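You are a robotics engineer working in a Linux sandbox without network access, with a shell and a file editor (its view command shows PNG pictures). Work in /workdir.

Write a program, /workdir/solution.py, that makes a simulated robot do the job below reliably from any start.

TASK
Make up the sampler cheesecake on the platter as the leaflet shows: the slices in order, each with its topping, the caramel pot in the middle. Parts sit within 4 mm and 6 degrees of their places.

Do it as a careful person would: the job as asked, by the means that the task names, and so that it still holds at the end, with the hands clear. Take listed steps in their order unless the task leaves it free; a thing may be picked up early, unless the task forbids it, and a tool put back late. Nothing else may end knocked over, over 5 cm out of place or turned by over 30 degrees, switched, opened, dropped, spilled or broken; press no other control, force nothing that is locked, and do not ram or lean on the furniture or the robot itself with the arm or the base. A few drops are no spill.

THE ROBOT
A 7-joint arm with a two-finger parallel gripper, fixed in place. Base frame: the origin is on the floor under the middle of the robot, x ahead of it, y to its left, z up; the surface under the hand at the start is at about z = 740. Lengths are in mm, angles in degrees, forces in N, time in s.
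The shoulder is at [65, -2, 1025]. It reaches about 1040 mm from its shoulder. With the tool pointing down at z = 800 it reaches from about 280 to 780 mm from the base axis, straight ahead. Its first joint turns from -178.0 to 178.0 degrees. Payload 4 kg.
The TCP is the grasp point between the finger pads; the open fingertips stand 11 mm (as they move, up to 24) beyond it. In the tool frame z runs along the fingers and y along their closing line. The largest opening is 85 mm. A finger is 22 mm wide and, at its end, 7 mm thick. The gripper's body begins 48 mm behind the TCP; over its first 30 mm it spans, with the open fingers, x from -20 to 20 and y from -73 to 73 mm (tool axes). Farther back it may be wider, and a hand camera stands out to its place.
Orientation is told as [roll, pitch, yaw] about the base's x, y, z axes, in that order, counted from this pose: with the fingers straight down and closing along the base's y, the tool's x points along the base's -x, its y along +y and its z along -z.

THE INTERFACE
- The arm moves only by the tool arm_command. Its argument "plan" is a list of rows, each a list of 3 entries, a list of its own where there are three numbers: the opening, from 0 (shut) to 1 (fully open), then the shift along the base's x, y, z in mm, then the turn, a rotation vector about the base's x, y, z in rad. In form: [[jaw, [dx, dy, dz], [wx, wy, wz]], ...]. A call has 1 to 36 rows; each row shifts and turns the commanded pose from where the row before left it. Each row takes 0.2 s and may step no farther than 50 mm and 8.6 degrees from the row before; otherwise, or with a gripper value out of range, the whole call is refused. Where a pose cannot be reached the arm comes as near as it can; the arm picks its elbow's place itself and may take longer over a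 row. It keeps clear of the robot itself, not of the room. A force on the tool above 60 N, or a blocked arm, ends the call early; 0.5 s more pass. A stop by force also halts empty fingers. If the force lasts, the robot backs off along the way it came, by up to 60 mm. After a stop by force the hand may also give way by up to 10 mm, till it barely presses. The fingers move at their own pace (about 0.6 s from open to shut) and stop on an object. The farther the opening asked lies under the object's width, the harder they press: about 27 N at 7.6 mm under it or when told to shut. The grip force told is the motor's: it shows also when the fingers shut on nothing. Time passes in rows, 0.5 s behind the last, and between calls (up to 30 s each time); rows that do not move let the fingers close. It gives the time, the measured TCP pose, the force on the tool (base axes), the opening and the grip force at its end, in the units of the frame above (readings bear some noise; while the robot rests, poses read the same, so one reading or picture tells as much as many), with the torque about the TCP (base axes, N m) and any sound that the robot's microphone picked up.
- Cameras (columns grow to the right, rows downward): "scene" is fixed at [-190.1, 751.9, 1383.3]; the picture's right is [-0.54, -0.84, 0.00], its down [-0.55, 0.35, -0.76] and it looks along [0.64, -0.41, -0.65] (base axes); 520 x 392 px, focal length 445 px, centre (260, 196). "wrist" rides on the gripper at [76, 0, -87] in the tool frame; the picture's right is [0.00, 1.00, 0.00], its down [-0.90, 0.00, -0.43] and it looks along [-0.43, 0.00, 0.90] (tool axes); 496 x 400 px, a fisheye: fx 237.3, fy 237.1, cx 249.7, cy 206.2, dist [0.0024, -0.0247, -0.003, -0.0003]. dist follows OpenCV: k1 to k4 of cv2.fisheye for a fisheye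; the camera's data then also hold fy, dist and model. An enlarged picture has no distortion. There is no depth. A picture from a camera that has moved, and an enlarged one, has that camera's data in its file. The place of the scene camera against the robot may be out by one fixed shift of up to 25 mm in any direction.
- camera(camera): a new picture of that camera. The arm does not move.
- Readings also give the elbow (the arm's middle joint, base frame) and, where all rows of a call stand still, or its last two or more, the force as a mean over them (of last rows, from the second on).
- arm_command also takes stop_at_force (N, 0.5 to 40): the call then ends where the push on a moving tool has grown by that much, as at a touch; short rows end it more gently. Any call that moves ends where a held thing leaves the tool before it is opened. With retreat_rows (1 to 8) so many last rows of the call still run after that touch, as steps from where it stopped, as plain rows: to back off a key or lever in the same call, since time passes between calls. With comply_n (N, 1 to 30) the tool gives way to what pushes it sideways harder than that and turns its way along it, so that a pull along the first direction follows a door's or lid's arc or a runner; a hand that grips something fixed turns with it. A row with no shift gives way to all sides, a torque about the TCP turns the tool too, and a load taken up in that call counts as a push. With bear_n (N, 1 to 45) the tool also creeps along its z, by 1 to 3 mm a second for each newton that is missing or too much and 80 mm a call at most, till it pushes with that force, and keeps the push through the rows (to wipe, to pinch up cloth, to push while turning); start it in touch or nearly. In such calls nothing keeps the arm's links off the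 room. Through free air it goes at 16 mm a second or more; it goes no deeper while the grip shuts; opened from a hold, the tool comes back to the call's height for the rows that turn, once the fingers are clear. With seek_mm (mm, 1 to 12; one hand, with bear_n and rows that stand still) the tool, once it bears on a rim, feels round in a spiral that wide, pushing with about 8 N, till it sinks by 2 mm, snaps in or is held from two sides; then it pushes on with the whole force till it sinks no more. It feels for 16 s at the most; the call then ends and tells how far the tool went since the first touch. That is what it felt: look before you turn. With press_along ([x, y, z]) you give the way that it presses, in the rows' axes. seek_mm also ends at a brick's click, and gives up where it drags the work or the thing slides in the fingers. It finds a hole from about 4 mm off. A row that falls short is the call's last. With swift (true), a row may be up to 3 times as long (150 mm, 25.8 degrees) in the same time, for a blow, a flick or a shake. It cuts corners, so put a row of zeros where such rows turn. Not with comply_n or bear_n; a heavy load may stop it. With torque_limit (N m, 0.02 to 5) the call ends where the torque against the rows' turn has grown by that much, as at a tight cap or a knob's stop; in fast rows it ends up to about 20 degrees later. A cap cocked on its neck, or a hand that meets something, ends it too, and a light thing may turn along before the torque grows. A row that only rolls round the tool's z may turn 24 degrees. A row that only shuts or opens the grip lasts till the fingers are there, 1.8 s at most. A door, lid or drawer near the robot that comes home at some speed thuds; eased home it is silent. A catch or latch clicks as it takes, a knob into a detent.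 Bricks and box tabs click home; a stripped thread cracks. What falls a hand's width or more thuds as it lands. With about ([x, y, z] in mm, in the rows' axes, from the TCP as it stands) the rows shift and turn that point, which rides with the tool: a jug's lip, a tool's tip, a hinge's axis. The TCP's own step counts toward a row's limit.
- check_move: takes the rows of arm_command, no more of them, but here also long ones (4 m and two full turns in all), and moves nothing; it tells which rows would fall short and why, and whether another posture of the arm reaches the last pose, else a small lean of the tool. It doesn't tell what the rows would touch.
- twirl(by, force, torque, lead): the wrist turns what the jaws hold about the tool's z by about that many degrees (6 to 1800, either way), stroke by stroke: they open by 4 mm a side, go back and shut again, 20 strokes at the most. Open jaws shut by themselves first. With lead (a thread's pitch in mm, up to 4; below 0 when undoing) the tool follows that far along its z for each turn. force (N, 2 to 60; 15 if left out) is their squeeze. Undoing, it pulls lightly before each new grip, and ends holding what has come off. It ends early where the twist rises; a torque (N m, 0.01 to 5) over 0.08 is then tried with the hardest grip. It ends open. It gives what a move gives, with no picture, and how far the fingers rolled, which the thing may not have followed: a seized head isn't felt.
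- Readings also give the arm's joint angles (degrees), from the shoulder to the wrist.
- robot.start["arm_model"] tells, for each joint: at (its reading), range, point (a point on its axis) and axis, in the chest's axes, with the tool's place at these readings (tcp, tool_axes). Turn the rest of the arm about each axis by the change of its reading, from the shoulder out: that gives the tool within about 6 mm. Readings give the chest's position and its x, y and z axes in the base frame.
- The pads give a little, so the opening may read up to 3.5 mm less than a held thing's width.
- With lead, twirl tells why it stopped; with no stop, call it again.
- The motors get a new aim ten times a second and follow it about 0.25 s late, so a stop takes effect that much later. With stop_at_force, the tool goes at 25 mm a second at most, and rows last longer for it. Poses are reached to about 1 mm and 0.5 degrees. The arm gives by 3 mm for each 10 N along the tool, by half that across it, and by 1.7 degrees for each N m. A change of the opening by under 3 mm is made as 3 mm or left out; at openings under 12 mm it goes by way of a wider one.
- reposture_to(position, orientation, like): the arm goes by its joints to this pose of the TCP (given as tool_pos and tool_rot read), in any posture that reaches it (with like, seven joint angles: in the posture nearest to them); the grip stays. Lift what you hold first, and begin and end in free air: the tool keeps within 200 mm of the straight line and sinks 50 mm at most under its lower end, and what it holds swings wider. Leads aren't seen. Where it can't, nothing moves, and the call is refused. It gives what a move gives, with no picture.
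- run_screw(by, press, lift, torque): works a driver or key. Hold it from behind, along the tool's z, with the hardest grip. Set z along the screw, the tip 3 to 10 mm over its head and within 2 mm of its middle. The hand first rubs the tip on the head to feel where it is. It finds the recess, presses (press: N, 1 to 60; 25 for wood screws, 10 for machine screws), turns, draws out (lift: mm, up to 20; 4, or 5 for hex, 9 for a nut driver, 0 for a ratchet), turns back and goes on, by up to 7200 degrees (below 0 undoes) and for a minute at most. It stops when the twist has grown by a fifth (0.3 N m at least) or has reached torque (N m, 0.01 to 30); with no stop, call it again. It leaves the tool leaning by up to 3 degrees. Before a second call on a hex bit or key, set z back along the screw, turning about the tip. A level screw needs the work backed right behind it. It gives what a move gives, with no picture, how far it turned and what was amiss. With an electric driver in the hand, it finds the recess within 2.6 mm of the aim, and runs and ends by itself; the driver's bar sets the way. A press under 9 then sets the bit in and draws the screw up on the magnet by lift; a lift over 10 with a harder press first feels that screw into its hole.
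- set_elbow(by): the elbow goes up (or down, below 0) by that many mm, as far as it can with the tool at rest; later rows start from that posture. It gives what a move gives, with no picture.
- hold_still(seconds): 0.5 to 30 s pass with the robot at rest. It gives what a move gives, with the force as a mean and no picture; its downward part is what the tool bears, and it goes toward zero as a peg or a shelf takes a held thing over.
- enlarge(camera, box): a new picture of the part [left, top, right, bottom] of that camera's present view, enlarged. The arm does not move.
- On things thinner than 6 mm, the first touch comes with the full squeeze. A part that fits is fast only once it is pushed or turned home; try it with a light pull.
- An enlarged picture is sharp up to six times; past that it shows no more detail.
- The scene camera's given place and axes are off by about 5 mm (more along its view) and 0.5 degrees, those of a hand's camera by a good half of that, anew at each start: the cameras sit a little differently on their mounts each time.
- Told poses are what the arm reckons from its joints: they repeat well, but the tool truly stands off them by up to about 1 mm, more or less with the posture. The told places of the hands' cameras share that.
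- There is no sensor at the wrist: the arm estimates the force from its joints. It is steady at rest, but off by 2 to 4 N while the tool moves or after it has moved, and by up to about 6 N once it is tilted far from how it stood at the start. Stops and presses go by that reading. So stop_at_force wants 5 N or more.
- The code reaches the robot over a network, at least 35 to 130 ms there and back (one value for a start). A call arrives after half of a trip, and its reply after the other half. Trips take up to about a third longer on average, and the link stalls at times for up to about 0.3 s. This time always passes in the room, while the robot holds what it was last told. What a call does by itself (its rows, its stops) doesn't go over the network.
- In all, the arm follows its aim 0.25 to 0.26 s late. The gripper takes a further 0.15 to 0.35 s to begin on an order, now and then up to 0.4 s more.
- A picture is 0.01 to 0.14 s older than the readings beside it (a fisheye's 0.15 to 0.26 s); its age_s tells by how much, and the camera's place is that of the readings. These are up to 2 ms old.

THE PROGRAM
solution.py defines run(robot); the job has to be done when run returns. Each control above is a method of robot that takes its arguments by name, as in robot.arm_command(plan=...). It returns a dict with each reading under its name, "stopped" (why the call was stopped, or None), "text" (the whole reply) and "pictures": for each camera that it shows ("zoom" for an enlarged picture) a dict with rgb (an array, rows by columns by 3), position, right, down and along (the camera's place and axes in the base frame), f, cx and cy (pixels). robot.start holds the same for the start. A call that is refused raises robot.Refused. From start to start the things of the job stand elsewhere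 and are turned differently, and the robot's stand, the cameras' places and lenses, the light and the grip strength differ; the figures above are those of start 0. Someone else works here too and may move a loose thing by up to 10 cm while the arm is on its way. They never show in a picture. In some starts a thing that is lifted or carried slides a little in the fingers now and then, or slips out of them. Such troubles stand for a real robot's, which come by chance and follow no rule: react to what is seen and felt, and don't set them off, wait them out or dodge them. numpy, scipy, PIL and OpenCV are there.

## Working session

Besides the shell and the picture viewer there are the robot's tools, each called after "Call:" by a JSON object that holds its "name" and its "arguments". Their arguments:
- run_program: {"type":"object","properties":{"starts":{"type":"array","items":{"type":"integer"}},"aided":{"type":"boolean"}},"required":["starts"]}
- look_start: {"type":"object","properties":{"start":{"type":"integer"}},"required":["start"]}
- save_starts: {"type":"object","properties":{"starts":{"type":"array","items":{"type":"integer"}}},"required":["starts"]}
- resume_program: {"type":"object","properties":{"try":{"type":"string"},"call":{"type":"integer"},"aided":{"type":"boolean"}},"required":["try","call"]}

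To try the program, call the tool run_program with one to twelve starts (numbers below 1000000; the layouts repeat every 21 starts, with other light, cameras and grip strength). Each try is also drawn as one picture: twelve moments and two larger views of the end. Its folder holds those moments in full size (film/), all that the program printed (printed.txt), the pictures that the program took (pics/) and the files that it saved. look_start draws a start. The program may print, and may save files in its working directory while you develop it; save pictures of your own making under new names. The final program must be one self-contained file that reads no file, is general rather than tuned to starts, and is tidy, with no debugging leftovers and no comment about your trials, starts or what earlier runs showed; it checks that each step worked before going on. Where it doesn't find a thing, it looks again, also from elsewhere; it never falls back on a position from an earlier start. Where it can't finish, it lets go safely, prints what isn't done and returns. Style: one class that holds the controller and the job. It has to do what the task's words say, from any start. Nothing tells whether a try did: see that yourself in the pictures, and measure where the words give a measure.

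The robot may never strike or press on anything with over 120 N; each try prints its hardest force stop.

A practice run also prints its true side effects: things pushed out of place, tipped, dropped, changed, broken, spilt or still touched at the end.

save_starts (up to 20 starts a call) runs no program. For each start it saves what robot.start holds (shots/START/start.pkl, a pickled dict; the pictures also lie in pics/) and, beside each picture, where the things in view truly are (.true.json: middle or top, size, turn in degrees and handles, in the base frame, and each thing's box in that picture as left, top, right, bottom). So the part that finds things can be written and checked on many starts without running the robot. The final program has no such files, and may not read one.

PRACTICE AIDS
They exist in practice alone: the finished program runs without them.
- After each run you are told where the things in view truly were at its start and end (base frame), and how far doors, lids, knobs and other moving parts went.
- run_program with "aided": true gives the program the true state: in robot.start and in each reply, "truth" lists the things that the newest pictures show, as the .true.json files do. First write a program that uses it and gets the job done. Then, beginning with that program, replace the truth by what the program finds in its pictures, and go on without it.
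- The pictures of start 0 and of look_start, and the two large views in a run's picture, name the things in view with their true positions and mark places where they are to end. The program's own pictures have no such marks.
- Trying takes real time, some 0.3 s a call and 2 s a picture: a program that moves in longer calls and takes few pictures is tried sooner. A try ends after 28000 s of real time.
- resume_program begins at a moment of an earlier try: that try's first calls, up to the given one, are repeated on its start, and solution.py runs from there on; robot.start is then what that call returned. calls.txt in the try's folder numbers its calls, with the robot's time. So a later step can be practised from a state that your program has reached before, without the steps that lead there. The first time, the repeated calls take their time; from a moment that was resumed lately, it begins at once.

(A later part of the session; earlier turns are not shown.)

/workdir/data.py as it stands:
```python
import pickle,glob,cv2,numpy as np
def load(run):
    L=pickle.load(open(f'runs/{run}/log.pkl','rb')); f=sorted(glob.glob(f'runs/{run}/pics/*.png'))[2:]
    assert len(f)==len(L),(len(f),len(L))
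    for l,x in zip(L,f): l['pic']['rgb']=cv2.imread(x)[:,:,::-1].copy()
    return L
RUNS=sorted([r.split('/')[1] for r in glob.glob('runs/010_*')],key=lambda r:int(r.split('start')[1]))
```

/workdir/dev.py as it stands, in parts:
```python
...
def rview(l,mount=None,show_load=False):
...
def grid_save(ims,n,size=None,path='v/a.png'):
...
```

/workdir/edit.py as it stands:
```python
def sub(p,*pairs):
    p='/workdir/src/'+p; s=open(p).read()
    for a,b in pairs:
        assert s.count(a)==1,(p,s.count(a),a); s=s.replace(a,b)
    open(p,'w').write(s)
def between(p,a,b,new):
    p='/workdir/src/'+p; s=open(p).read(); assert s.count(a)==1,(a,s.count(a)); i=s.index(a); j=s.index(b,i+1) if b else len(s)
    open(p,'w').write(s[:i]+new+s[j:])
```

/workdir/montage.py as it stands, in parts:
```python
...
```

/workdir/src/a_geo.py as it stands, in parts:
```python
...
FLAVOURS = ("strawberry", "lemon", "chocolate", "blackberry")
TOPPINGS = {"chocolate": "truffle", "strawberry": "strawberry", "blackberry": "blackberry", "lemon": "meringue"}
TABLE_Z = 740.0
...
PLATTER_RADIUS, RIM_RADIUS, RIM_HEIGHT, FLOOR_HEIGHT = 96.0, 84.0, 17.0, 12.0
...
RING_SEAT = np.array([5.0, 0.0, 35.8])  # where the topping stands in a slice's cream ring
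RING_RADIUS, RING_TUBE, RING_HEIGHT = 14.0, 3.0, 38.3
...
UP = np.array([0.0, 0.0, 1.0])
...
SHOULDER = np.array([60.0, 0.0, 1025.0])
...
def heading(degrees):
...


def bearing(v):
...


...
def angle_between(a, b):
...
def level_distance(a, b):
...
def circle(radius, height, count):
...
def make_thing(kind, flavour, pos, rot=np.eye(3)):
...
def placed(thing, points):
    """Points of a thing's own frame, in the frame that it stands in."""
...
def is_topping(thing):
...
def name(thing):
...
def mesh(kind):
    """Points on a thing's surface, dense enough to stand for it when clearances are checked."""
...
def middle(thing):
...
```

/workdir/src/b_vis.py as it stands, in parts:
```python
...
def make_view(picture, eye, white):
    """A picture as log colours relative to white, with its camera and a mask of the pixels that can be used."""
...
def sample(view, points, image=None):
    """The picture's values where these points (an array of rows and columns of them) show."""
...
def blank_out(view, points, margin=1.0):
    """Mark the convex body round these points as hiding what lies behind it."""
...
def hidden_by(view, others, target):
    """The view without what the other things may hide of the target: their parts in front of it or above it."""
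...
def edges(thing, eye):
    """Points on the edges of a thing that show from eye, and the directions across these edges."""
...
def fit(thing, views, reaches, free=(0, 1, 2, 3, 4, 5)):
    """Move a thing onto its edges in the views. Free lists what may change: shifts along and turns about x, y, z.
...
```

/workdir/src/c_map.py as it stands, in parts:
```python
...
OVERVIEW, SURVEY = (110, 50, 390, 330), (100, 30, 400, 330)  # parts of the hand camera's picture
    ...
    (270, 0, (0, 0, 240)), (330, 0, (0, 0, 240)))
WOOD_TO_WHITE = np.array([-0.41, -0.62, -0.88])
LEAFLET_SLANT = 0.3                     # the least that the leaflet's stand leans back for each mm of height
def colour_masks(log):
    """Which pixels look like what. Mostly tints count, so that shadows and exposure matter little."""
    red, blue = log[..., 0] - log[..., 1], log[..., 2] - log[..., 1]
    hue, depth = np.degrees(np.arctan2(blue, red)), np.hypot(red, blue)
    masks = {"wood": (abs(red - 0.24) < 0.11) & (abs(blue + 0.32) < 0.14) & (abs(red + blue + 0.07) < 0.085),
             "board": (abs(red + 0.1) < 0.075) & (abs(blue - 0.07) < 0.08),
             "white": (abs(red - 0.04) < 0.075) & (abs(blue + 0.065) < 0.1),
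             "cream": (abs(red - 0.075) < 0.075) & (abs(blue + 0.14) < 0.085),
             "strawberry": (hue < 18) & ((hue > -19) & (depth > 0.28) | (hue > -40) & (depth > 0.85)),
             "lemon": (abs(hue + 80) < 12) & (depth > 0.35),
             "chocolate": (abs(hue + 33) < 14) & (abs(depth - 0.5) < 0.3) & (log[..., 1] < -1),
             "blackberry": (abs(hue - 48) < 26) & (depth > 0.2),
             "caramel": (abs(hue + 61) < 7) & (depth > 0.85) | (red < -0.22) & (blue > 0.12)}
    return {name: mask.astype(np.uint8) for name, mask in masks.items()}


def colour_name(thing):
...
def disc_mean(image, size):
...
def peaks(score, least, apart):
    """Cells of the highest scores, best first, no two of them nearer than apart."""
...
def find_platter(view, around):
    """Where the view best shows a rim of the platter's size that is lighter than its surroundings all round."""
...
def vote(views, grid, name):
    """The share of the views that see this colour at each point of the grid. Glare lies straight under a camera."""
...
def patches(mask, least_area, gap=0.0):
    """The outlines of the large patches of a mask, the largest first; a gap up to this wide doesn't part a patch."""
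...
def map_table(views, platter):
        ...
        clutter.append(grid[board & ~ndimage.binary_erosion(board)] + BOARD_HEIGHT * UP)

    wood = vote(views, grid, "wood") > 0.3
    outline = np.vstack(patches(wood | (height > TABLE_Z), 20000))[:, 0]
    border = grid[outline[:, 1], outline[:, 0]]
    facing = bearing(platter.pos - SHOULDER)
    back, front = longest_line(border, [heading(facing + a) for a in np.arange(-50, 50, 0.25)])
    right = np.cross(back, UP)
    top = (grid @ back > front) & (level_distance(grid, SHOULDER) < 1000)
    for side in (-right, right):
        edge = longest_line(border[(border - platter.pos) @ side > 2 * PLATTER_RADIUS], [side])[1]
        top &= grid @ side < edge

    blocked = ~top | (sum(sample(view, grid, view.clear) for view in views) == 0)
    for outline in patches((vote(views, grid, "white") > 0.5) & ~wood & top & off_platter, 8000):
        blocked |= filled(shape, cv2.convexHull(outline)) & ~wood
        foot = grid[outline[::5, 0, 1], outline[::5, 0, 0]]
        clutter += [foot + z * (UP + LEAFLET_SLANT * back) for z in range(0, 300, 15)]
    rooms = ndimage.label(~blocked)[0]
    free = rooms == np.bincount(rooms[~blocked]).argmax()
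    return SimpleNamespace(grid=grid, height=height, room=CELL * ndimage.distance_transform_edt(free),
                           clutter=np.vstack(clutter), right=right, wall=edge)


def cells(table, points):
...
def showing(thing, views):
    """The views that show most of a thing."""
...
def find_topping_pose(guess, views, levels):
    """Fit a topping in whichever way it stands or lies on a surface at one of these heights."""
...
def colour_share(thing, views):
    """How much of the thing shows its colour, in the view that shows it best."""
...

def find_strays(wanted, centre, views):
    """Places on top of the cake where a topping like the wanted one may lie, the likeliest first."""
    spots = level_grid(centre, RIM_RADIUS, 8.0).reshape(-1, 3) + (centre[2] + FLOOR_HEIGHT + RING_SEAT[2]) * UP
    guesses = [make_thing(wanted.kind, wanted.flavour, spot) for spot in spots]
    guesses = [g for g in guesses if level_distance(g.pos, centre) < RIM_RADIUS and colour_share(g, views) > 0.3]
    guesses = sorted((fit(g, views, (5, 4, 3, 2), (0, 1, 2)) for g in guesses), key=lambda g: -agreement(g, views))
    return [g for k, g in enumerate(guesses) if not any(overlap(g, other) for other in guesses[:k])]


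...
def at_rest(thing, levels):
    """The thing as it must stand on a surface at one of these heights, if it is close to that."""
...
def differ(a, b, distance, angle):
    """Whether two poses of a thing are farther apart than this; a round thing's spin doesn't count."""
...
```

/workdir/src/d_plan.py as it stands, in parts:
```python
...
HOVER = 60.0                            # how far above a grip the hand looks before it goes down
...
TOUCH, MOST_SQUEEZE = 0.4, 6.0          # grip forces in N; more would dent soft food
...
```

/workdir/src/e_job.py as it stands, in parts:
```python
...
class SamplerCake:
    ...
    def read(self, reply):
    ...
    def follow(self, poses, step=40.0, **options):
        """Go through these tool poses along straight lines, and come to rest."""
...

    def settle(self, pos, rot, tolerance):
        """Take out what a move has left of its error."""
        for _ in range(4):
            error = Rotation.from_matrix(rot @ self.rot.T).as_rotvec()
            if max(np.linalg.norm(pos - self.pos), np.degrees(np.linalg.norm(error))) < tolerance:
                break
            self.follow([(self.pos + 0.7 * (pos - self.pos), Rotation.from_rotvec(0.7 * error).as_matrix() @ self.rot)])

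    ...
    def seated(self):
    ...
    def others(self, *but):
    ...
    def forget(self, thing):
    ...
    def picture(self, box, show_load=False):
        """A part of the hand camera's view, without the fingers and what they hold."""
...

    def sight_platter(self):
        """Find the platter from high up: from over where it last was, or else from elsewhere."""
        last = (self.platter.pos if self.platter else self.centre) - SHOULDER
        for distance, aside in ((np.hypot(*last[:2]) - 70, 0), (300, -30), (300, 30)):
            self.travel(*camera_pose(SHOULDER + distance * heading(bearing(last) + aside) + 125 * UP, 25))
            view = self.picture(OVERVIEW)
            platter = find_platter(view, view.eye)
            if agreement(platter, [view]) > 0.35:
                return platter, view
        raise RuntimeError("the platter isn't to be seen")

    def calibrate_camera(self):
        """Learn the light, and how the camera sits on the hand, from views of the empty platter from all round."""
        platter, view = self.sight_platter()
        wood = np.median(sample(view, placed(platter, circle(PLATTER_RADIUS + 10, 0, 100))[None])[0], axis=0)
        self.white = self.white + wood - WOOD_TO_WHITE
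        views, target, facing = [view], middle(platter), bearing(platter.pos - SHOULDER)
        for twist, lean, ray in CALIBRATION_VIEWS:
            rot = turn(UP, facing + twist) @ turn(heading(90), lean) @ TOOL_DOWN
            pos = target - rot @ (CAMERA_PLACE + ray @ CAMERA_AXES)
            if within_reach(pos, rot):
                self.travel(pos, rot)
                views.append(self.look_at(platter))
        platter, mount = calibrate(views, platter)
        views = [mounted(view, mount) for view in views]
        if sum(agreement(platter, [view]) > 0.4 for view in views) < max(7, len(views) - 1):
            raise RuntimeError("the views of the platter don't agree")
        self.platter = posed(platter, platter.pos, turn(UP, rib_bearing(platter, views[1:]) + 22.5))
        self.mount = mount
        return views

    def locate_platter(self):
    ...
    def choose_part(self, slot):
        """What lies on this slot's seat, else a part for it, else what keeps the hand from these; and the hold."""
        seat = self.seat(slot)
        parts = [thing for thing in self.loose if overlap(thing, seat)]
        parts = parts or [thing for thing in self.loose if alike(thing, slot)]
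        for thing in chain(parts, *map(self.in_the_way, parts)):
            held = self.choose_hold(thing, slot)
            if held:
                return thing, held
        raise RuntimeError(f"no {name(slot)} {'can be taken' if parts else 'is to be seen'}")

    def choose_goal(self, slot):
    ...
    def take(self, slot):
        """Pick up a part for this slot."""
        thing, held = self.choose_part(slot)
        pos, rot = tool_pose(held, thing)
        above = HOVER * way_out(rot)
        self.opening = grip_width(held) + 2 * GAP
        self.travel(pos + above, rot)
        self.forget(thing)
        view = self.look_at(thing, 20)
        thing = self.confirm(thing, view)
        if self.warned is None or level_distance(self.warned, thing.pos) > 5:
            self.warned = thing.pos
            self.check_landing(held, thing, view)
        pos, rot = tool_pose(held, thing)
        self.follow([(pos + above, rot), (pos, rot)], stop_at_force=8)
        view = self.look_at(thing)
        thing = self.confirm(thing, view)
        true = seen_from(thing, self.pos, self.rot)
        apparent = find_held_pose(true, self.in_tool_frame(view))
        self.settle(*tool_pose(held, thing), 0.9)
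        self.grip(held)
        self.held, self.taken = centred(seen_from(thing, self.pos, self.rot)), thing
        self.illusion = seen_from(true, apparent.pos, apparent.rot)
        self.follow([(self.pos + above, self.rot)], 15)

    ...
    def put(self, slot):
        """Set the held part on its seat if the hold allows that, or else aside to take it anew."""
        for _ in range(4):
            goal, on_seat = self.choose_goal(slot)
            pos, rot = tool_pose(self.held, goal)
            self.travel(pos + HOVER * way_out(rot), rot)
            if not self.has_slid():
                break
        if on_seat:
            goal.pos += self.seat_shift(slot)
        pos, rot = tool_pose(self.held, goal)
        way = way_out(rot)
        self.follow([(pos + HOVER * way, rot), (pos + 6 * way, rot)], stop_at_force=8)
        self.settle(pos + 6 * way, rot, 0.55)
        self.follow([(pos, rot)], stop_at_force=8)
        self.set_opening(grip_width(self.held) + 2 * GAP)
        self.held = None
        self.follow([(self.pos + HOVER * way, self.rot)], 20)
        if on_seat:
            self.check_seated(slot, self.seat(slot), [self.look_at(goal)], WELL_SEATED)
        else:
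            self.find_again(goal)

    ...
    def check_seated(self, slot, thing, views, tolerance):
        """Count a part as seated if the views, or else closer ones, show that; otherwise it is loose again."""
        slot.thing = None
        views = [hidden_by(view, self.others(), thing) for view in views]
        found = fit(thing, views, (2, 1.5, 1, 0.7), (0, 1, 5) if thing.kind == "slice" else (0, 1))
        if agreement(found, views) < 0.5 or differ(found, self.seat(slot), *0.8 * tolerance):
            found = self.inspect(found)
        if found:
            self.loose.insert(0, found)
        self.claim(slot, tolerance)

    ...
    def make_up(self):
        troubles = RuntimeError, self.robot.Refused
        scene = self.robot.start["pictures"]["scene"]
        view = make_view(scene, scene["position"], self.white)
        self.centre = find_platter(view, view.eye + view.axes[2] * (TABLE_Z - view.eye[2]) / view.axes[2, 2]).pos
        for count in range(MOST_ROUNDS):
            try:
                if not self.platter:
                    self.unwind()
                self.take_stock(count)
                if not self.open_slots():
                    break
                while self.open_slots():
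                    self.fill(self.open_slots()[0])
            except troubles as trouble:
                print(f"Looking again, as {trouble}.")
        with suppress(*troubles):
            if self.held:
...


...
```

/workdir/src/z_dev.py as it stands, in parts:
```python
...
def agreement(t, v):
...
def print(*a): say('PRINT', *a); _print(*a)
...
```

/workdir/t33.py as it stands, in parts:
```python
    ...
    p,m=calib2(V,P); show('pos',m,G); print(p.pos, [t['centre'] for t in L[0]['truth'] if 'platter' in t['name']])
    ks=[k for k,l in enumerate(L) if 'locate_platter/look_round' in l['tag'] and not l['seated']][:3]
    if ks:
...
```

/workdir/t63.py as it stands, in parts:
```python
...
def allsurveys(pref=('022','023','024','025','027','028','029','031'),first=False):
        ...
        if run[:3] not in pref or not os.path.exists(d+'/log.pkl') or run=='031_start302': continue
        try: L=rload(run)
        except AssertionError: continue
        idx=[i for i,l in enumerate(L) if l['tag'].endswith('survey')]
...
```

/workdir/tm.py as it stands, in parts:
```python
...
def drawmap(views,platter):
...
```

```bash
cd /workdir && python3 - <<'E'
from edit import *
sub('c_map.py',
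("WOOD_TO_WHITE = np.array([-0.41, -0.62, -0.88])","WOOD_TO_WHITE = np.array([-0.44, -0.675, -0.985])"),
('''(abs(red + 0.1) < 0.075) & (abs(blue - 0.07) < 0.08)''','''(abs(red + 0.09) < 0.075) & (abs(blue - 0.05) < 0.085)'''),
('''(abs(red - 0.075) < 0.075) & (abs(blue + 0.14) < 0.085)''','''(abs(red - 0.08) < 0.075) & (abs(blue + 0.155) < 0.095)'''))
sub('e_job.py',
('''        wood = np.median(sample(view, placed(platter, circle(PLATTER_RADIUS + 10, 0, 100))[None])[0], axis=0)
        self.white = self.white + wood - WOOD_TO_WHITE
''',''),
('''        self.mount = mount
        return views
''','''        self.centre, self.mount = platter.pos, mount
        ring = placed(platter, circle(PLATTER_RADIUS + 18, 0, 100))[None]
        wood = np.vstack([sample(view, ring)[sample(view, ring, view.clear) > 0] for view in views])
        self.white = np.median(wood, axis=0) - WOOD_TO_WHITE
        return views
'''),
('''        scene = self.robot.start["pictures"]["scene"]
        view = make_view(scene, scene["position"], self.white)
        self.centre = find_platter(view, view.eye + view.axes[2] * (TABLE_Z - view.eye[2]) / view.axes[2, 2]).pos
''','''        self.centre = self.glimpse_platter()
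'''),
('''    def sight_platter(self):
''','''    def glimpse_platter(self):
        """Roughly where the platter is before the arm has moved, by the camera that shows it better."""
        scene = self.robot.start["pictures"]["scene"]
        views = make_view(scene, scene["position"], self.white), self.picture(OVERVIEW)
        found = [(find_platter(view, self.pos), [view]) for view in views]
        return max(found, key=lambda pair: agreement(*pair))[0].pos

    def sight_platter(self):
'''))
E
cat >> dev.py <<'E'
def rewhite(L):
    """put the newer white balance on an older log"""
    k=next(i for i,l in enumerate(L) if l['tag'].endswith('survey')); P=L[k]['platter']
    cal=[l for l in L[:k] if 'calibrate_camera' in l['tag']][-11:]
    views=[rview(dict(l,white=np.zeros(3)),L[k]['mount']) for l in cal]; ring=placed(P,circle(114,0,100))[None]
    W=np.median(np.vstack([sample(v,ring)[sample(v,ring,v.clear)>0] for v in views]),0)-WOOD_TO_WHITE
    for l in L[k:]: l['white']=W
    return L
E
sed -i 's/try: L=rload(run)/try: L=rewhite(rload(run))/' t63.py
cat > t68.py <<'E'
from t63 import *
out=[]
for run,k,L,s in allsurveys(('024','025','027','028','029','031'),first=True):
    i=0
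    while i<len(L):
        l=L[i]; tag=l['tag']; n=1
        if tag.endswith('locate_platter/look_round'): n=3; kind='round'
        elif tag.endswith('check_seated/inspect/look_round'): n=3; kind='close'
        elif tag.endswith('fill/put'): kind='put'
        else: i+=1; continue
        ls=L[i:i+n]; i+=n
        if not l['truth'] or len(ls)<n: continue
        slices=[t for t in l['seated'] if t.kind=='slice']
        if len(slices)<8: continue
        views=[rview(x) for x in ls]; TT=[t for x in ls for t in x['truth']]
        P=[t for t in TT if 'platter' in t['name']]
        if P and level_distance(np.array(P[0]['centre'],float),l['platter'].pos)>2: continue
        for sl in slices:
            g=make_thing(TOPPINGS[sl.flavour],sl.flavour,placed(sl,RING_SEAT))
            if len(showing(g,views))<n: continue
            there=any(level_distance(t.pos,g.pos)<8 for t in l['seated'] if is_topping(t)) or any(level_distance(np.array(t['centre'],float),g.pos)<4 and t['name']==g.kind for t in TT)
            if not there and g.kind=='blackberry' and any(t.kind=='blackberry' for t in l['seated']+l['loose']) and kind!='round': continue
            oth=[t for t in l['seated'] if not (is_topping(t) and level_distance(t.pos,g.pos)<8)]
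            vs=[hidden_by(v,oth,g) for v in views]; f=fit(g,vs,(2,1.5,1,.7),(0,1)); a=agreement(f,vs)
            cols=[]
            for v in vs:
                e=edges(f,v.eye)[0]; c=middle(f); pts=np.vstack([c+q*(e-c) for q in (.25,.45,.6,.75)])[None]
                m=sample(v,pts,v.clear)[0]>0; cols.append(sample(v,pts)[0][m])
            out.append((run,i,kind,g.kind,there,a,cols))
pickle.dump(out,open('rings.pkl','wb')); print(len(out))
E
time python3 t68.py; cat > t69.py <<'E'
from dev import *
O=pickle.load(open('rings.pkl','rb'))
def share(c,nm): return colour_masks(c[None])[nm].mean() if len(c) else np.nan
for kd in TOPPINGS.values():
    fl=[f for f,x in TOPPINGS.items() if x==kd][0]; own='cream' if kd=='meringue' else fl; oth='lemon' if kd=='meringue' else 'cream'
    for kind in ('put','round','close'):
        for there in (True,False):
            R=np.array([[o[5],np.nanmean([share(c,own) for c in o[6]]),np.nanmean([share(c,oth) for c in o[6]])] for o in O if o[2:5]==(kind,kd,there)])
            if len(R): print(kd,kind,there,len(R),*np.nanpercentile(R,[0,5,50,95,100],axis=0).T)
E
python3 t69.py 2>/dev/null
```

```text
Traceback (most recent call last):
  File "/workdir/t63.py", line 7, in allsurveys
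    try: L=rewhite(rload(run))
           ~~~~~~~^^^^^^^^^^^^
  File "/workdir/dev.py", line 50, in rewhite
    k=next(i for i,l in enumerate(L) if l['tag'].endswith('survey')); P=L[k]['platter']
StopIteration

The above exception was the direct cause of the following exception:

Traceback (most recent call last):
  File "/workdir/t68.py", line 3, in <module>
    for run,k,L,s in allsurveys(('024','025','027','028','029','031'),first=True):
                     ~~~~~~~~~~^^^^^^^^^^^^^^^^^^^^^^^^^^^^^^^^^^^^^^^^^^^^^^^^^^
RuntimeError: generator raised StopIteration

real	0m16.869s
user	0m15.869s
sys	0m0.405s
```

```bash
cd /workdir && sed -i 's/except AssertionError: continue/except (AssertionError,StopIteration): continue/' t63.py && python3 t68.py && python3 t69.py 2>/dev/null
```

```text
678
truffle put True 81 [0.53 0.63 0.75 0.87 0.9 ] [0.74 0.81 0.94 1.   1.  ] [0. 0. 0. 0. 0.]
truffle round True 92 [0.64 0.66 0.73 0.77 0.79] [0.74 0.88 0.98 1.   1.  ] [0.   0.   0.   0.   0.01]
truffle round False 18 [0.46 0.46 0.57 0.59 0.6 ] [0.34 0.34 0.56 0.6  0.6 ] [0.27 0.28 0.31 0.34 0.34]
truffle close True 1 [0.71 0.71 0.71 0.71 0.71] [0.98 0.98 0.98 0.98 0.98] [0. 0. 0. 0. 0.]
strawberry put True 80 [0.66 0.7  0.76 0.81 0.84] [0.85 0.87 0.91 0.95 0.96] [0. 0. 0. 0. 0.]
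strawberry round True 96 [0.6  0.62 0.67 0.72 0.75] [0.95 0.98 0.99 1.   1.  ] [0. 0. 0. 0. 0.]
strawberry round False 19 [0.51 0.52 0.55 0.58 0.6 ] [0.54 0.55 0.61 0.66 0.67] [0.01 0.01 0.08 0.15 0.2 ]
strawberry close True 2 [0.69 0.69 0.7  0.71 0.71] [0.91 0.91 0.92 0.94 0.94] [0. 0. 0. 0. 0.]
blackberry put True 41 [0.56 0.62 0.71 0.78 0.81] [0.69 0.72 0.81 0.92 0.94] [0. 0. 0. 0. 0.]
blackberry round True 63 [0.63 0.65 0.69 0.74 0.76] [0.89 0.92 0.96 0.98 0.98] [0. 0. 0. 0. 0.]
blackberry round False 16 [0.52 0.52 0.59 0.64 0.64] [0.57 0.58 0.59 0.65 0.65] [0.   0.01 0.04 0.14 0.14]
blackberry close True 1 [0.7 0.7 0.7 0.7 0.7] [0.94 0.94 0.94 0.94 0.94] [0. 0. 0. 0. 0.]
meringue put True 80 [0.48 0.5  0.6  0.74 0.85] [0.05 0.12 0.72 1.   1.  ] [0.   0.   0.   0.   0.01]
meringue put False 12 [0.4  0.55 0.8  0.89 0.9 ] [0.   0.   0.34 0.67 0.69] [0.   0.   0.31 1.   1.  ]
meringue round True 55 [0.56 0.59 0.61 0.64 0.65] [0.79 0.85 0.97 1.   1.  ] [0. 0. 0. 0. 0.]
meringue round False 20 [0.55 0.55 0.6  0.64 0.64] [0.2  0.21 0.24 0.27 0.28] [0.6  0.6  0.63 0.7  0.71]
meringue close True 1 [0.64 0.64 0.64 0.64 0.64] [0.93 0.93 0.93 0.93 0.93] [0. 0. 0. 0. 0.]
```

```bash
cd /workdir && python3 - <<'E'
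s=open('t68.py').read()
i=s.index("            cols=[]"); j=s.index("            out.append")
s=s[:i]+'''            cols=[]
            for v in vs:
                seat=g.pos; away=bearing(seat-v.eye); row=[angle_between(v.eye-seat,UP)]
                for pts in (circle(4,-1,12),np.array([14*heading(away+q) for q in range(-20,21,4)])+2.5*UP,np.array([13*heading(away+q) for q in range(-20,21,4)])+2.5*UP):
                    row+=[vote([v],(seat+pts)[None],sl.flavour).mean()]
                row+=[sample(v,(seat+pts)[None],v.clear).mean()]
                cols.append(row)
'''+s[j:]
open('t68.py','w').write(s)
E
python3 t68.py; cat > t69.py <<'E'
from dev import *
O=pickle.load(open('rings.pkl','rb'))
for kd in TOPPINGS.values():
    for kind in ('put','round','close'):
        for there in (True,False):
            R=[np.array(o[6]) for o in O if o[2:5]==(kind,kd,there)]
            if len(R): print(kd,kind,there,len(R),*np.percentile([[r[:,0].min(),(r[:,1]-r[:,2]).mean(),(r[:,1]-r[:,3]).mean(),r[:,4].min()] for r in R],[0,5,50,95,100],axis=0).T)
print([(o[0],o[1],np.round(o[6],1).tolist()) for o in O if o[2:5]==('put','meringue',False)])
E
python3 t69.py
```

```text
678
truffle put True 81 [12.49 14.79 22.66 23.81 69.05] [-1.   -0.25 -0.    0.54  1.  ] [-1.   -0.33 -0.    0.18  0.36] [1. 1. 1. 1. 1.]
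truffle round True 92 [23.72 24.   33.08 36.82 38.76] [-0.31 -0.19 -0.06  0.    0.11] [-0.31 -0.19 -0.03  0.    0.05] [1. 1. 1. 1. 1.]
truffle round False 18 [24.21 24.25 33.16 35.48 35.85] [0.67 0.67 1.   1.   1.  ] [0.67 0.67 1.   1.   1.  ] [1. 1. 1. 1. 1.]
truffle close True 1 [22.91 22.91 22.91 22.91 22.91] [-0.11 -0.11 -0.11 -0.11 -0.11] [-0.11 -0.11 -0.11 -0.11 -0.11] [1. 1. 1. 1. 1.]
strawberry put True 80 [ 8.19 14.85 22.4  23.81 23.93] [-0.25 -0.17  0.    0.9   1.  ] [-0.25 -0.25 -0.04  0.74  1.  ] [1. 1. 1. 1. 1.]
strawberry round True 96 [23.26 24.33 27.54 30.47 31.23] [-0.22 -0.06  0.    0.03  0.06] [-0.22 -0.06  0.    0.03  0.03] [1. 1. 1. 1. 1.]
strawberry round False 19 [23.41 23.6  27.65 30.57 30.74] [0.58 0.96 1.   1.   1.  ] [0.64 0.96 1.   1.   1.  ] [1. 1. 1. 1. 1.]
strawberry close True 2 [23.48 23.5  23.67 23.83 23.85] [-0.07 -0.07 -0.05 -0.03 -0.03] [-0.16 -0.16 -0.08 -0.    0.01] [1. 1. 1. 1. 1.]
blackberry put True 41 [21.87 22.2  22.98 23.98 63.55] [-0.83 -0.58  0.12  0.92  1.  ] [-0.83 -0.67 -0.31  0.46  0.92] [1. 1. 1. 1. 1.]
blackberry round True 63 [23.63 25.17 31.48 34.14 34.82] [-0.39 -0.33 -0.19 -0.05 -0.02] [-0.39 -0.33 -0.17 -0.05  0.02] [1. 1. 1. 1. 1.]
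blackberry round False 16 [25.02 25.12 30.96 33.48 33.69] [0.51 0.88 1.   1.   1.  ] [0.67 0.92 1.   1.   1.  ] [1. 1. 1. 1. 1.]
blackberry close True 1 [31.55 31.55 31.55 31.55 31.55] [-0.17 -0.17 -0.17 -0.17 -0.17] [-0.14 -0.14 -0.14 -0.14 -0.14] [1. 1. 1. 1. 1.]
meringue put True 80 [11.81 18.09 22.82 23.88 24.28] [0. 0. 0. 0. 0.] [-0.36  0.    0.    0.    0.  ] [1. 1. 1. 1. 1.]
meringue put False 12 [ 8.84  9.45 13.24 42.24 73.08] [0.   0.   0.   0.95 1.  ] [0.   0.   0.   0.95 1.  ] [0.   0.05 0.45 1.   1.  ]
meringue round True 55 [24.72 25.16 29.67 33.67 34.8 ] [0.   0.   0.   0.   0.06] [0.   0.   0.   0.   0.06] [1. 1. 1. 1. 1.]
meringue round False 20 [24.46 24.66 29.32 31.33 31.89] [0.78 0.99 1.   1.   1.  ] [0.78 0.96 1.   1.   1.  ] [0.82 0.99 1.   1.   1.  ]
meringue close True 1 [31.18 31.18 31.18 31.18 31.18] [0. 0. 0. 0. 0.] [0. 0. 0. 0. 0.] [1. 1. 1. 1. 1.]
[('024_start24', 116, [[10.8, 0.0, 0.0, 0.0, 1.0]]), ('024_start8', 117, [[13.7, 0.0, 0.0, 0.0, 0.5]]), ('025_start19', 117, [[10.9, 0.0, 0.0, 0.0, 0.4]]), ('025_start20', 118, [[13.6, 0.7, 0.0, 0.0, 0.5]]), ('025_start28', 141, [[9.9, 0.0, 0.0, 0.0, 1.0]]), ('027_start111', 140, [[8.8, 0.0, 0.0, 0.0, 0.9]]), ('027_start113', 116, [[13.9, 0.0, 0.0, 0.0, 0.2]]), ('027_start115', 140, [[12.9, 0.4, 0.0, 0.0, 0.6]]), ('029_start202', 123, [[17.0, 1.0, 0.0, 0.0, 0.2]]), ('029_start203', 146, [[73.1, 0.0, 0.0, 0.0, 0.6]]), ('029_start211', 116, [[10.3, 0.0, 0.0, 0.0, 0.0]]), ('031_start301', 173, [[14.8, 0.9, 0.0, 0.0, 0.1]])]
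```

```bash
cd /workdir && python3 - <<'E'
from edit import *
sub('c_map.py',
('''def find_strays(wanted, centre, views):''','''def ring_is_empty(base, views):
    """Whether a slice's top shows inside its cream ring, with nothing in front of the ring's far side."""
    seat, contrasts = placed(base, RING_SEAT), []
    for view in views:
        away = bearing(seat - view.eye)
        far = np.array([(RING_RADIUS - 1) * heading(away + a) for a in range(-20, 21, 4)]) + 2.5 * UP
        inside, behind = (vote([view], seat + points[None], base.flavour).mean() for points in (circle(4, -1, 12), far))
        contrasts.append(inside - behind)
    return np.mean(contrasts) > 0.35


def find_strays(wanted, centre, views):'''))
E
cat > t70.py <<'E'
from t63 import *
import collections
D=collections.defaultdict(list)
def shares(t,views):
    p=mesh(t.kind); ins=placed(t,p.mean(0)+.6*(p-p.mean(0)))[None]
    return [sample(v,ins,v.colours[colour_name(t)]&v.clear).sum()/max(sample(v,ins,v.clear).sum(),1) for v in views]
for run,k,L,s in allsurveys(('024','025','027','028','029','031'),first=True):
    for e in open(f'runs/{run}/events.txt'):
        m=re.search(r' p(\d+) t\d+\] inspect (.+?) \[(.+?)\] (None|tilt)',e)
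        if not m: continue
        p=int(m[1]); g=np.array(m[3].split(),float)
        if p>=len(L): continue
        views=[rview(l) for l in L[p-3:p]]; false=m[4]=='None' or 'd=[-303' in e or '287.9' in e
        if false:
            if m[2]!='meringue': continue
            t=find_topping_pose(make_thing('meringue','lemon',g),views,np.array([740,750.]))
        else:
            c=[t for t in L[p]['loose']+L[p]['seated'] if name(t)==m[2] and level_distance(t.pos,g)<25]
            if not c: continue
            t=min(c,key=lambda t:level_distance(t.pos,g))
        views=[hidden_by(v,[o for o in L[p-1]['loose']+L[p-1]['seated'] if level_distance(o.pos,t.pos)>5 or o.kind!=t.kind],t) for v in views]
        sh=shares(t,views); D[name(t),not false].append([np.mean(sh),max(sh),agreement(t,views)])
for k in sorted(D): print(k,len(D[k]),*np.percentile(D[k],[0,2,50,100],axis=0).T)
print(np.array(D['meringue',False]).T)
E
python3 t70.py; python3 t64.py
```

```text
('blackberry', True) 159 [0.89 0.9  0.95 0.99] [0.91 0.94 0.99 1.  ] [0.58 0.62 0.74 0.83]
('blackberry slice', True) 100 [0.69 0.69 0.72 0.81] [0.7  0.71 0.76 0.85] [0.69 0.69 0.73 0.75]
('caramel pot', True) 48 [0.65 0.67 0.83 0.94] [0.68 0.7  0.95 1.  ] [0.73 0.73 0.79 0.81]
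('chocolate slice', True) 97 [0.46 0.49 0.69 0.79] [0.58 0.68 0.76 0.83] [0.64 0.64 0.7  0.75]
('lemon slice', True) 92 [0.49 0.51 0.78 0.84] [0.75 0.76 0.83 0.87] [0.71 0.72 0.77 0.8 ]
('meringue', False) 20 [0.02 0.02 0.43 0.95] [0.03 0.03 0.49 0.99] [0.39 0.39 0.43 0.54]
('meringue', True) 126 [0.9  0.91 1.   1.  ] [0.96 0.99 1.   1.  ] [0.61 0.62 0.76 0.83]
('strawberry', True) 154 [0.86 0.89 0.94 0.97] [0.91 0.92 0.97 0.99] [0.6  0.62 0.77 0.83]
('strawberry slice', True) 91 [0.72 0.73 0.78 0.82] [0.73 0.75 0.82 0.86] [0.68 0.7  0.73 0.76]
('truffle', True) 155 [0.97 0.98 1.   1.  ] [0.99 1.   1.   1.  ] [0.51 0.53 0.73 0.84]
[[0.06 0.95 0.03 0.56 0.44 0.91 0.73 0.02 0.05 0.59 0.02 0.04 0.91 0.39 0.93 0.85 0.05 0.03 0.91 0.41]
 [0.09 0.99 0.07 0.57 0.51 0.95 0.92 0.03 0.07 0.69 0.04 0.06 0.99 0.48 0.97 0.98 0.08 0.08 0.97 0.42]
 [0.42 0.47 0.42 0.47 0.51 0.52 0.39 0.41 0.43 0.54 0.44 0.44 0.4  0.45 0.51 0.4  0.42 0.43 0.45 0.4 ]]
137
[[  2.   195.16 332.   196.58 333.75  -0.43 978.88  -2.39]
 [  2.   197.99 335.17 199.51 337.4    0.02 984.25   0.6 ]
 [  2.   200.99 338.82 205.06 342.24   0.27 989.12   3.45]]
```

```bash
cd /workdir && python3 - <<'E'
from edit import *
sub('c_map.py',
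('''    top = (grid @ back > front) & (level_distance(grid, SHOULDER) < 1000)
''','''    top = grid @ back > front
'''),
('''    blocked = ~top | (sum(sample(view, grid, view.clear) for view in views) == 0)
    for outline in patches((vote(views, grid, "white") > 0.5) & ~wood & top & off_platter, 8000):
''','''    unseen = sum(sample(view, grid, view.clear) for view in views) == 0
    blocked = ~top | unseen | (level_distance(grid, SHOULDER) > 1000)
    for outline in patches((vote(views, grid, "white") > 0.5) & ~wood & top & off_platter, 6000):
'''))
E
cat > t71.py <<'E'
from t63 import *
import collections
D=collections.defaultdict(list); F=[]; ims=[]
for run,k,L,s in allsurveys(first=True):
    views=[rview(L[i]) for i in s]; P=L[s[0]]['platter']; im,T=drawmap(views,P)
    if len(ims)<12 and (run[-3:] in('309','301','112','205') or len(D['meringue'])%14==0): ims.append(im)
    TT={(t['name'],tuple(t['centre'])) for i in s for t in L[i]['truth']}
    big=next((l['loose'] for l in L[s[-1]:] if sum(not is_topping(t) for t in l['loose'])==9),None)
    for small,height,size in ((False,35,24),(True,16,8)):
        if small and big is None: print(run,'no nine'); continue
        for v,t in product(views,[P]+([t for t in big if not is_topping(t)] if small else [])[:9] if small else []): blank_out(v,placed(t,mesh(t.kind)),3)
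        for fl in FLAVOURS:
            g=make_thing(TOPPINGS[fl] if small else 'slice',fl,UP); share=vote(views,T.grid+height*UP,colour_name(g))
            score=(disc_mean(share,size)-disc_mean(share,2.5*size))*(T.room>5)
            tr=[np.array(c) for n,c in TT if (n==g.kind if small else n.startswith(fl+' cheese'))]
            for c in tr: D[name(g)].append([score[level_distance(T.grid,c)<1.2*size].max(),T.room[cells(T,c)]])
            if len(tr)==2:
                for cell in peaks(score,.25 if small else .12,2.2*size):
                    if min(level_distance(T.grid[cell],c) for c in tr)>1.5*size: F.append((name(g),score[cell],T.room[cell]))
for k in sorted(D):
    f=np.array([x[1:] for x in F if x[0]==k]).reshape(-1,2)
    print(k,len(D[k]),*np.percentile(D[k],[0,2,50],axis=0).T,'false',len(f),*(np.percentile(f,[50,90,100],axis=0).T if len(f) else []),'room>15:',(f[:,1]>15).sum())
grid_save(ims,4,350)
E
python3 t71.py
```

```text
022_start7 no nine
023_start37 no nine
031_start309 no nine
blackberry 64 [0.58 0.6  0.69] [24.08 25.46 87.68] false 0 room>15: 0
blackberry slice 120 [0.4  0.43 0.52] [102.   102.6  183.85] false 106 [0.13 0.15 0.18] [ 62.24 164.05 199.65] room>15: 59
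chocolate slice 120 [0.29 0.29 0.48] [39.6  40.14 87.87] false 163 [0.14 0.16 0.2 ] [ 80.62 190.85 253.15] room>15: 106
lemon slice 120 [0.49 0.5  0.59] [ 66.48  69.31 103.25] false 0 room>15: 0
meringue 114 [0.58 0.59 0.7 ] [ 52.35  58.21 127.29] false 376 [0.29 0.37 0.43] [  6.32  11.04 159.81] room>15: 12
strawberry 114 [0.57 0.58 0.64] [ 67.2   95.6  160.87] false 9 [0.27 0.37 0.44] [149.89 168.38 185.27] room>15: 7
strawberry slice 120 [0.51 0.52 0.59] [ 64.5   66.99 186.68] false 120 [0.2  0.23 0.25] [167.77 212.17 245.18] room>15: 120
truffle 114 [0.59 0.61 0.71] [ 21.26  23.01 118.79] false 4 [0.27 0.27 0.28] [103.24 146.23 147.08] room>15: 3
```

View /workdir/v/a.png

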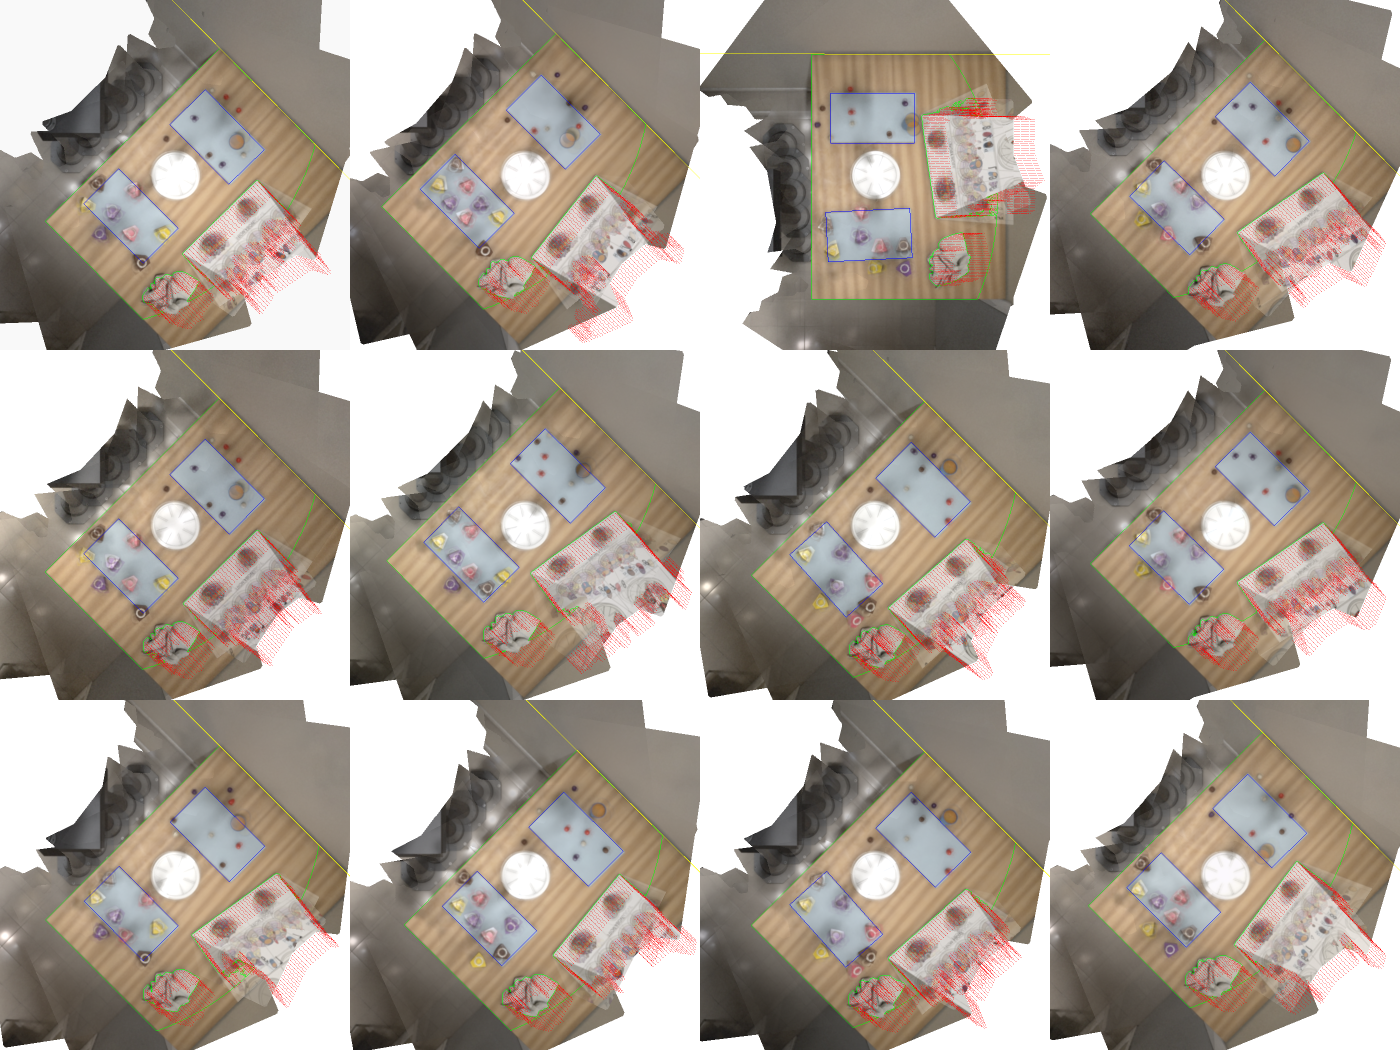

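```bash
cd /workdir && awk -F, '{n=substr($1,2)+0} (n>=275&&n<=281)||(n>=316&&n<=320)||(n>=358&&n<=366)' runs/031_start301/trace.txt | cut -c1-200; sed -n '/\[319 /,/\[380 /p' runs/031_start301/events.txt | grep -v 'SEATED straw\|SEATED lemon' | cut -c1-150 | head -12; grep -h 'STOP' runs/02[3-9]*/events.txt | grep -v 'held thing' | cut -c1-60,185-240
```

```text
(275, 491.6, [513.5, 374.6, 845.7], [-0.1, 30.0, 131.6], [57.8, 52.7, 7.1, 69.2, 26.0, 66.9, -113.7], [-2.5, -0.9, -1.0], 49.6, 1.8, 2)
(277, 493.4, [513.4, 375.5, 846.5], [0.0, 31.8, 131.8], [59.0, 53.4, 7.9, 68.6, 26.8, 67.9, -114.4], [-0.9, -1.9, 0.3], 49.6, 2.8, 5)
(280, 496.8, [513.7, 375.0, 799.4], [0.7, 32.1, 132.1], [59.3, 57.7, 8.6, 69.3, 26.7, 64.0, -116.5], [-2.6, 0.5, 0.8], 49.6, 2.2, 5)
(281, 498.5, [514.2, 374.6, 869.8], [0.5, 32.0, 132.0], [59.2, 52.0, 8.6, 67.0, 25.9, 70.7, -112.3], [-2.2, 0.1, -2.0], 49.6, 1.8, 6)
(316, 560.7, [513.7, 376.0, 845.7], [0.2, 32.1, 132.0], [63.5, 54.3, 17.3, 68.5, 19.2, 66.2, -109.5], [-2.7, 0.0, -1.2], 49.6, 2.9, 2)
(319, 564.1, [514.0, 375.1, 799.2], [0.3, 32.1, 132.0], [63.7, 58.1, 17.5, 69.9, 18.9, 61.5, -111.6], [-2.5, 0.1, 0.7], 49.6, 2.2, 5)
(320, 565.8, [513.9, 375.3, 869.8], [0.2, 32.1, 132.0], [63.7, 52.4, 17.8, 67.6, 18.8, 68.6, -107.9], [-1.7, -1.2, -0.8], 49.6, 2.0, 6)
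(358, 633.0, [513.8, 374.8, 786.9], [-0.3, 31.8, 131.7], [63.0, 58.7, 16.0, 70.8, 20.2, 59.9, -113.4], [-1.3, -0.8, 0.7], 58.4, 0.0, 2)
(359, 634.5, [513.6, 375.0, 846.7], [0.1, 31.9, 131.5], [62.9, 54.0, 16.2, 68.5, 19.9, 66.5, -110.3], [-1.8, 0.5, 0.4], 58.4, 0.0, 5)
(361, 641.9, [243.5, 357.3, 843.9], [-0.1, 0.2, -86.3], [36.6, 34.1, -37.2, 110.8, 28.8, 44.4, 3.6], [-1.0, 0.0, 0.5], 58.4, 0.0, 28)
(363, 644.2, [243.5, 357.4, 843.8], [-0.1, 0.1, -86.3], [48.4, 30.2, -19.7, 111.2, 14.8, 40.9, 16.9], [-1.1, 0.0, 0.7], 58.4, 0.0, 2)
(365, 647.9, [243.5, 357.1, 784.3], [-0.1, 0.2, -86.3], [51.1, 37.1, -16.1, 114.2, 18.5, 31.1, 13.7], [-0.3, 1.5, 0.2], 58.4, 0.2, 5)
[319 p119 t564] STOP stopped in row 4: the force on the tool changed by as much as was asked; the commanded pose now lies on the row's line, as far al
[319 p119 t564] PRINT Looking again, as the arm stopped: stopped in row 4: the force on the tool changed by as much as was asked; the commanded pose n
[328 p123 t580] platter [476.2 334.3 740. ] d=[ 0.2 -0.7  0.5] tilt 0/0 dyaw 0.5
[350 p132 t609] survey 12 right -45.0 wall 494
[350 p132 t609]    goal seat polar [588.5  92.2] lean 32
[354 p133 t627]    in hand  a=0.72 49.6 1.8 d=[0.3 0.1 0.1] tilt 0/2 dyaw -0.5
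[355 p134 t627]    confirm platter [ 0.4 -0.2] 0.0 a=0.80 d=[ 0.7 -0.9  0.5] tilt 0/0 dyaw 0.5
[360 p135 t634]    SEATED chocolate slice a=0.69 d=[-0.6  0.1 -0.4] tilt 0/0 dyaw -0.3 [-0.6 -0.   0. ] 0.2
[360 p135 t634] hold chocolate slice slant 0 pos [-5.   0.  34.1] polar [401.8 210.9] lean 0
[364 p136 t644]    confirm chocolate slice [0.2 0.2] 0.2 a=0.73 d=[-0.2 -0.2 -0.4] tilt 0/0 dyaw -0.1
[366 p137 t648]    confirm chocolate slice [0.1 0.1] 0.1 a=0.72 d=[-0.1 -0.1 -0.4] tilt 0/0 dyaw -0.0
[367 p137 t649]    grip 50.0 ['48.7:49.6/2.6']
[360 p159 t772] STOP stopped in row 3: the force on the tool.2] 49.1 6.5
[244 p95 t460] STOP stopped in row 4: the force on the tool 5] 49.5 2.1
```

```bash
cd /workdir && python3 - <<'E'
from edit import *
sub('e_job.py',
('''    def settle(self, pos, rot, tolerance):''','''    def approach(self, *poses):
        """Go gently where something may be in the way. The force is only estimated, so it takes two stops to count."""
        try:
            self.follow(poses, stop_at_force=8)
        except RuntimeError:
            if self.held and self.squeeze < TOUCH:
                raise
            self.follow(poses[-1:], stop_at_force=8)

    def settle(self, pos, rot, tolerance):'''),
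('''        self.follow([(pos + above, rot), (pos, rot)], stop_at_force=8)
''','''        self.approach((pos + above, rot), (pos, rot))
'''),
('''        self.follow([(pos + HOVER * way, rot), (pos + 6 * way, rot)], stop_at_force=8)
''','''        self.approach((pos + HOVER * way, rot), (pos + 6 * way, rot))
'''),
('''        self.follow([(pos, rot)], stop_at_force=8)
''','''        self.approach((pos, rot))
'''),
('''        if agreement(thing, views) < 0.5 or colour_share(thing, views) < 0.25 \\
                or any(np.linalg.norm(middle(thing) - middle(other)) < 10 for other in self.others(guess)):
            return None
        return fit(at_rest(thing, levels), views, (1.5, 1), (0, 1))
''','''        if not self.shows(thing, views) or colour_share(thing, views) < (0.5 if is_topping(thing) else 0.25) \\
                or any(np.linalg.norm(middle(thing) - middle(other)) < 10 for other in self.others(guess)):
            return None
        return fit(at_rest(thing, levels), views, (1.5, 1), (0, 1))

    def shows(self, thing, views):
        """Whether the views bear a thing out. An empty cream ring has much the same edges as a topping in it."""
        if not is_topping(thing):
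            return agreement(thing, views) > 0.5
        bases = [base for base in self.seated()
                 if base.kind == "slice" and level_distance(placed(base, RING_SEAT), middle(thing)) < 10]
        return agreement(thing, views) > (0.45 if bases else 0.55) and not any(ring_is_empty(b, views) for b in bases)
'''),
('''        if agreement(found, views) < 0.5 or differ(found, self.seat(slot), *0.8 * tolerance):
''','''        if not self.shows(found, views) or differ(found, self.seat(slot), *0.8 * tolerance):
'''),
('''        raise RuntimeError(f"no {name(slot)} {'can be taken' if parts else 'is to be seen'}")
''','''        for thing in parts:
            self.forget(thing)
        raise RuntimeError(f"no {name(slot)} {'can be taken' if parts else 'is to be seen'}")
'''))
E
grep -n "def map_table" -A36 src/c_map.py
```

```text
150:def map_table(views, platter):
151-    """The table as a grid: its heights, the room free of leaflet and cloth, what stands up from it, and the wall."""
152-    grid = level_grid(platter.pos, 700) + TABLE_Z * UP
153-    shape = grid.shape[:2]
154-    off_platter = level_distance(grid, platter.pos) > PLATTER_RADIUS + 8
155-    height, clutter = np.full(shape, TABLE_Z), [np.zeros((0, 3))]
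156-    for outline in patches((vote(views, grid + BOARD_HEIGHT * UP, "board") > 0.4) & off_platter, 20000, 60):
157-        board = filled(shape, cv2.boxPoints(cv2.minAreaRect(outline)))
158-        height[board] += BOARD_HEIGHT
159-        clutter.append(grid[board & ~ndimage.binary_erosion(board)] + BOARD_HEIGHT * UP)
160-
161-    wood = vote(views, grid, "wood") > 0.3
162-    outline = np.vstack(patches(wood | (height > TABLE_Z), 20000))[:, 0]
163-    border = grid[outline[:, 1], outline[:, 0]]
164-    facing = bearing(platter.pos - SHOULDER)
165-    back, front = longest_line(border, [heading(facing + a) for a in np.arange(-50, 50, 0.25)])
166-    right = np.cross(back, UP)
167-    top = grid @ back > front
168-    for side in (-right, right):
169-        edge = longest_line(border[(border - platter.pos) @ side > 2 * PLATTER_RADIUS], [side])[1]
170-        top &= grid @ side < edge
171-
172-    unseen = sum(sample(view, grid, view.clear) for view in views) == 0
173-    blocked = ~top | unseen | (level_distance(grid, SHOULDER) > 1000)
174-    for outline in patches((vote(views, grid, "white") > 0.5) & ~wood & top & off_platter, 6000):
175-        blocked |= filled(shape, cv2.convexHull(outline)) & ~wood
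176-        foot = grid[outline[::5, 0, 1], outline[::5, 0, 0]]
177-        clutter += [foot + z * (UP + LEAFLET_SLANT * back) for z in range(0, 300, 15)]
178-    rooms = ndimage.label(~blocked)[0]
179-    free = rooms == np.bincount(rooms[~blocked]).argmax()
180-    return SimpleNamespace(grid=grid, height=height, room=CELL * ndimage.distance_transform_edt(free),
181-                           clutter=np.vstack(clutter), right=right, wall=edge)
182-
183-
184-def cells(table, points):
185-    at = np.clip(np.round((points - table.grid[0, 0])[..., :2] / CELL).astype(int), 0, len(table.grid) - 1)
186-    return at[..., 1], at[..., 0]
```

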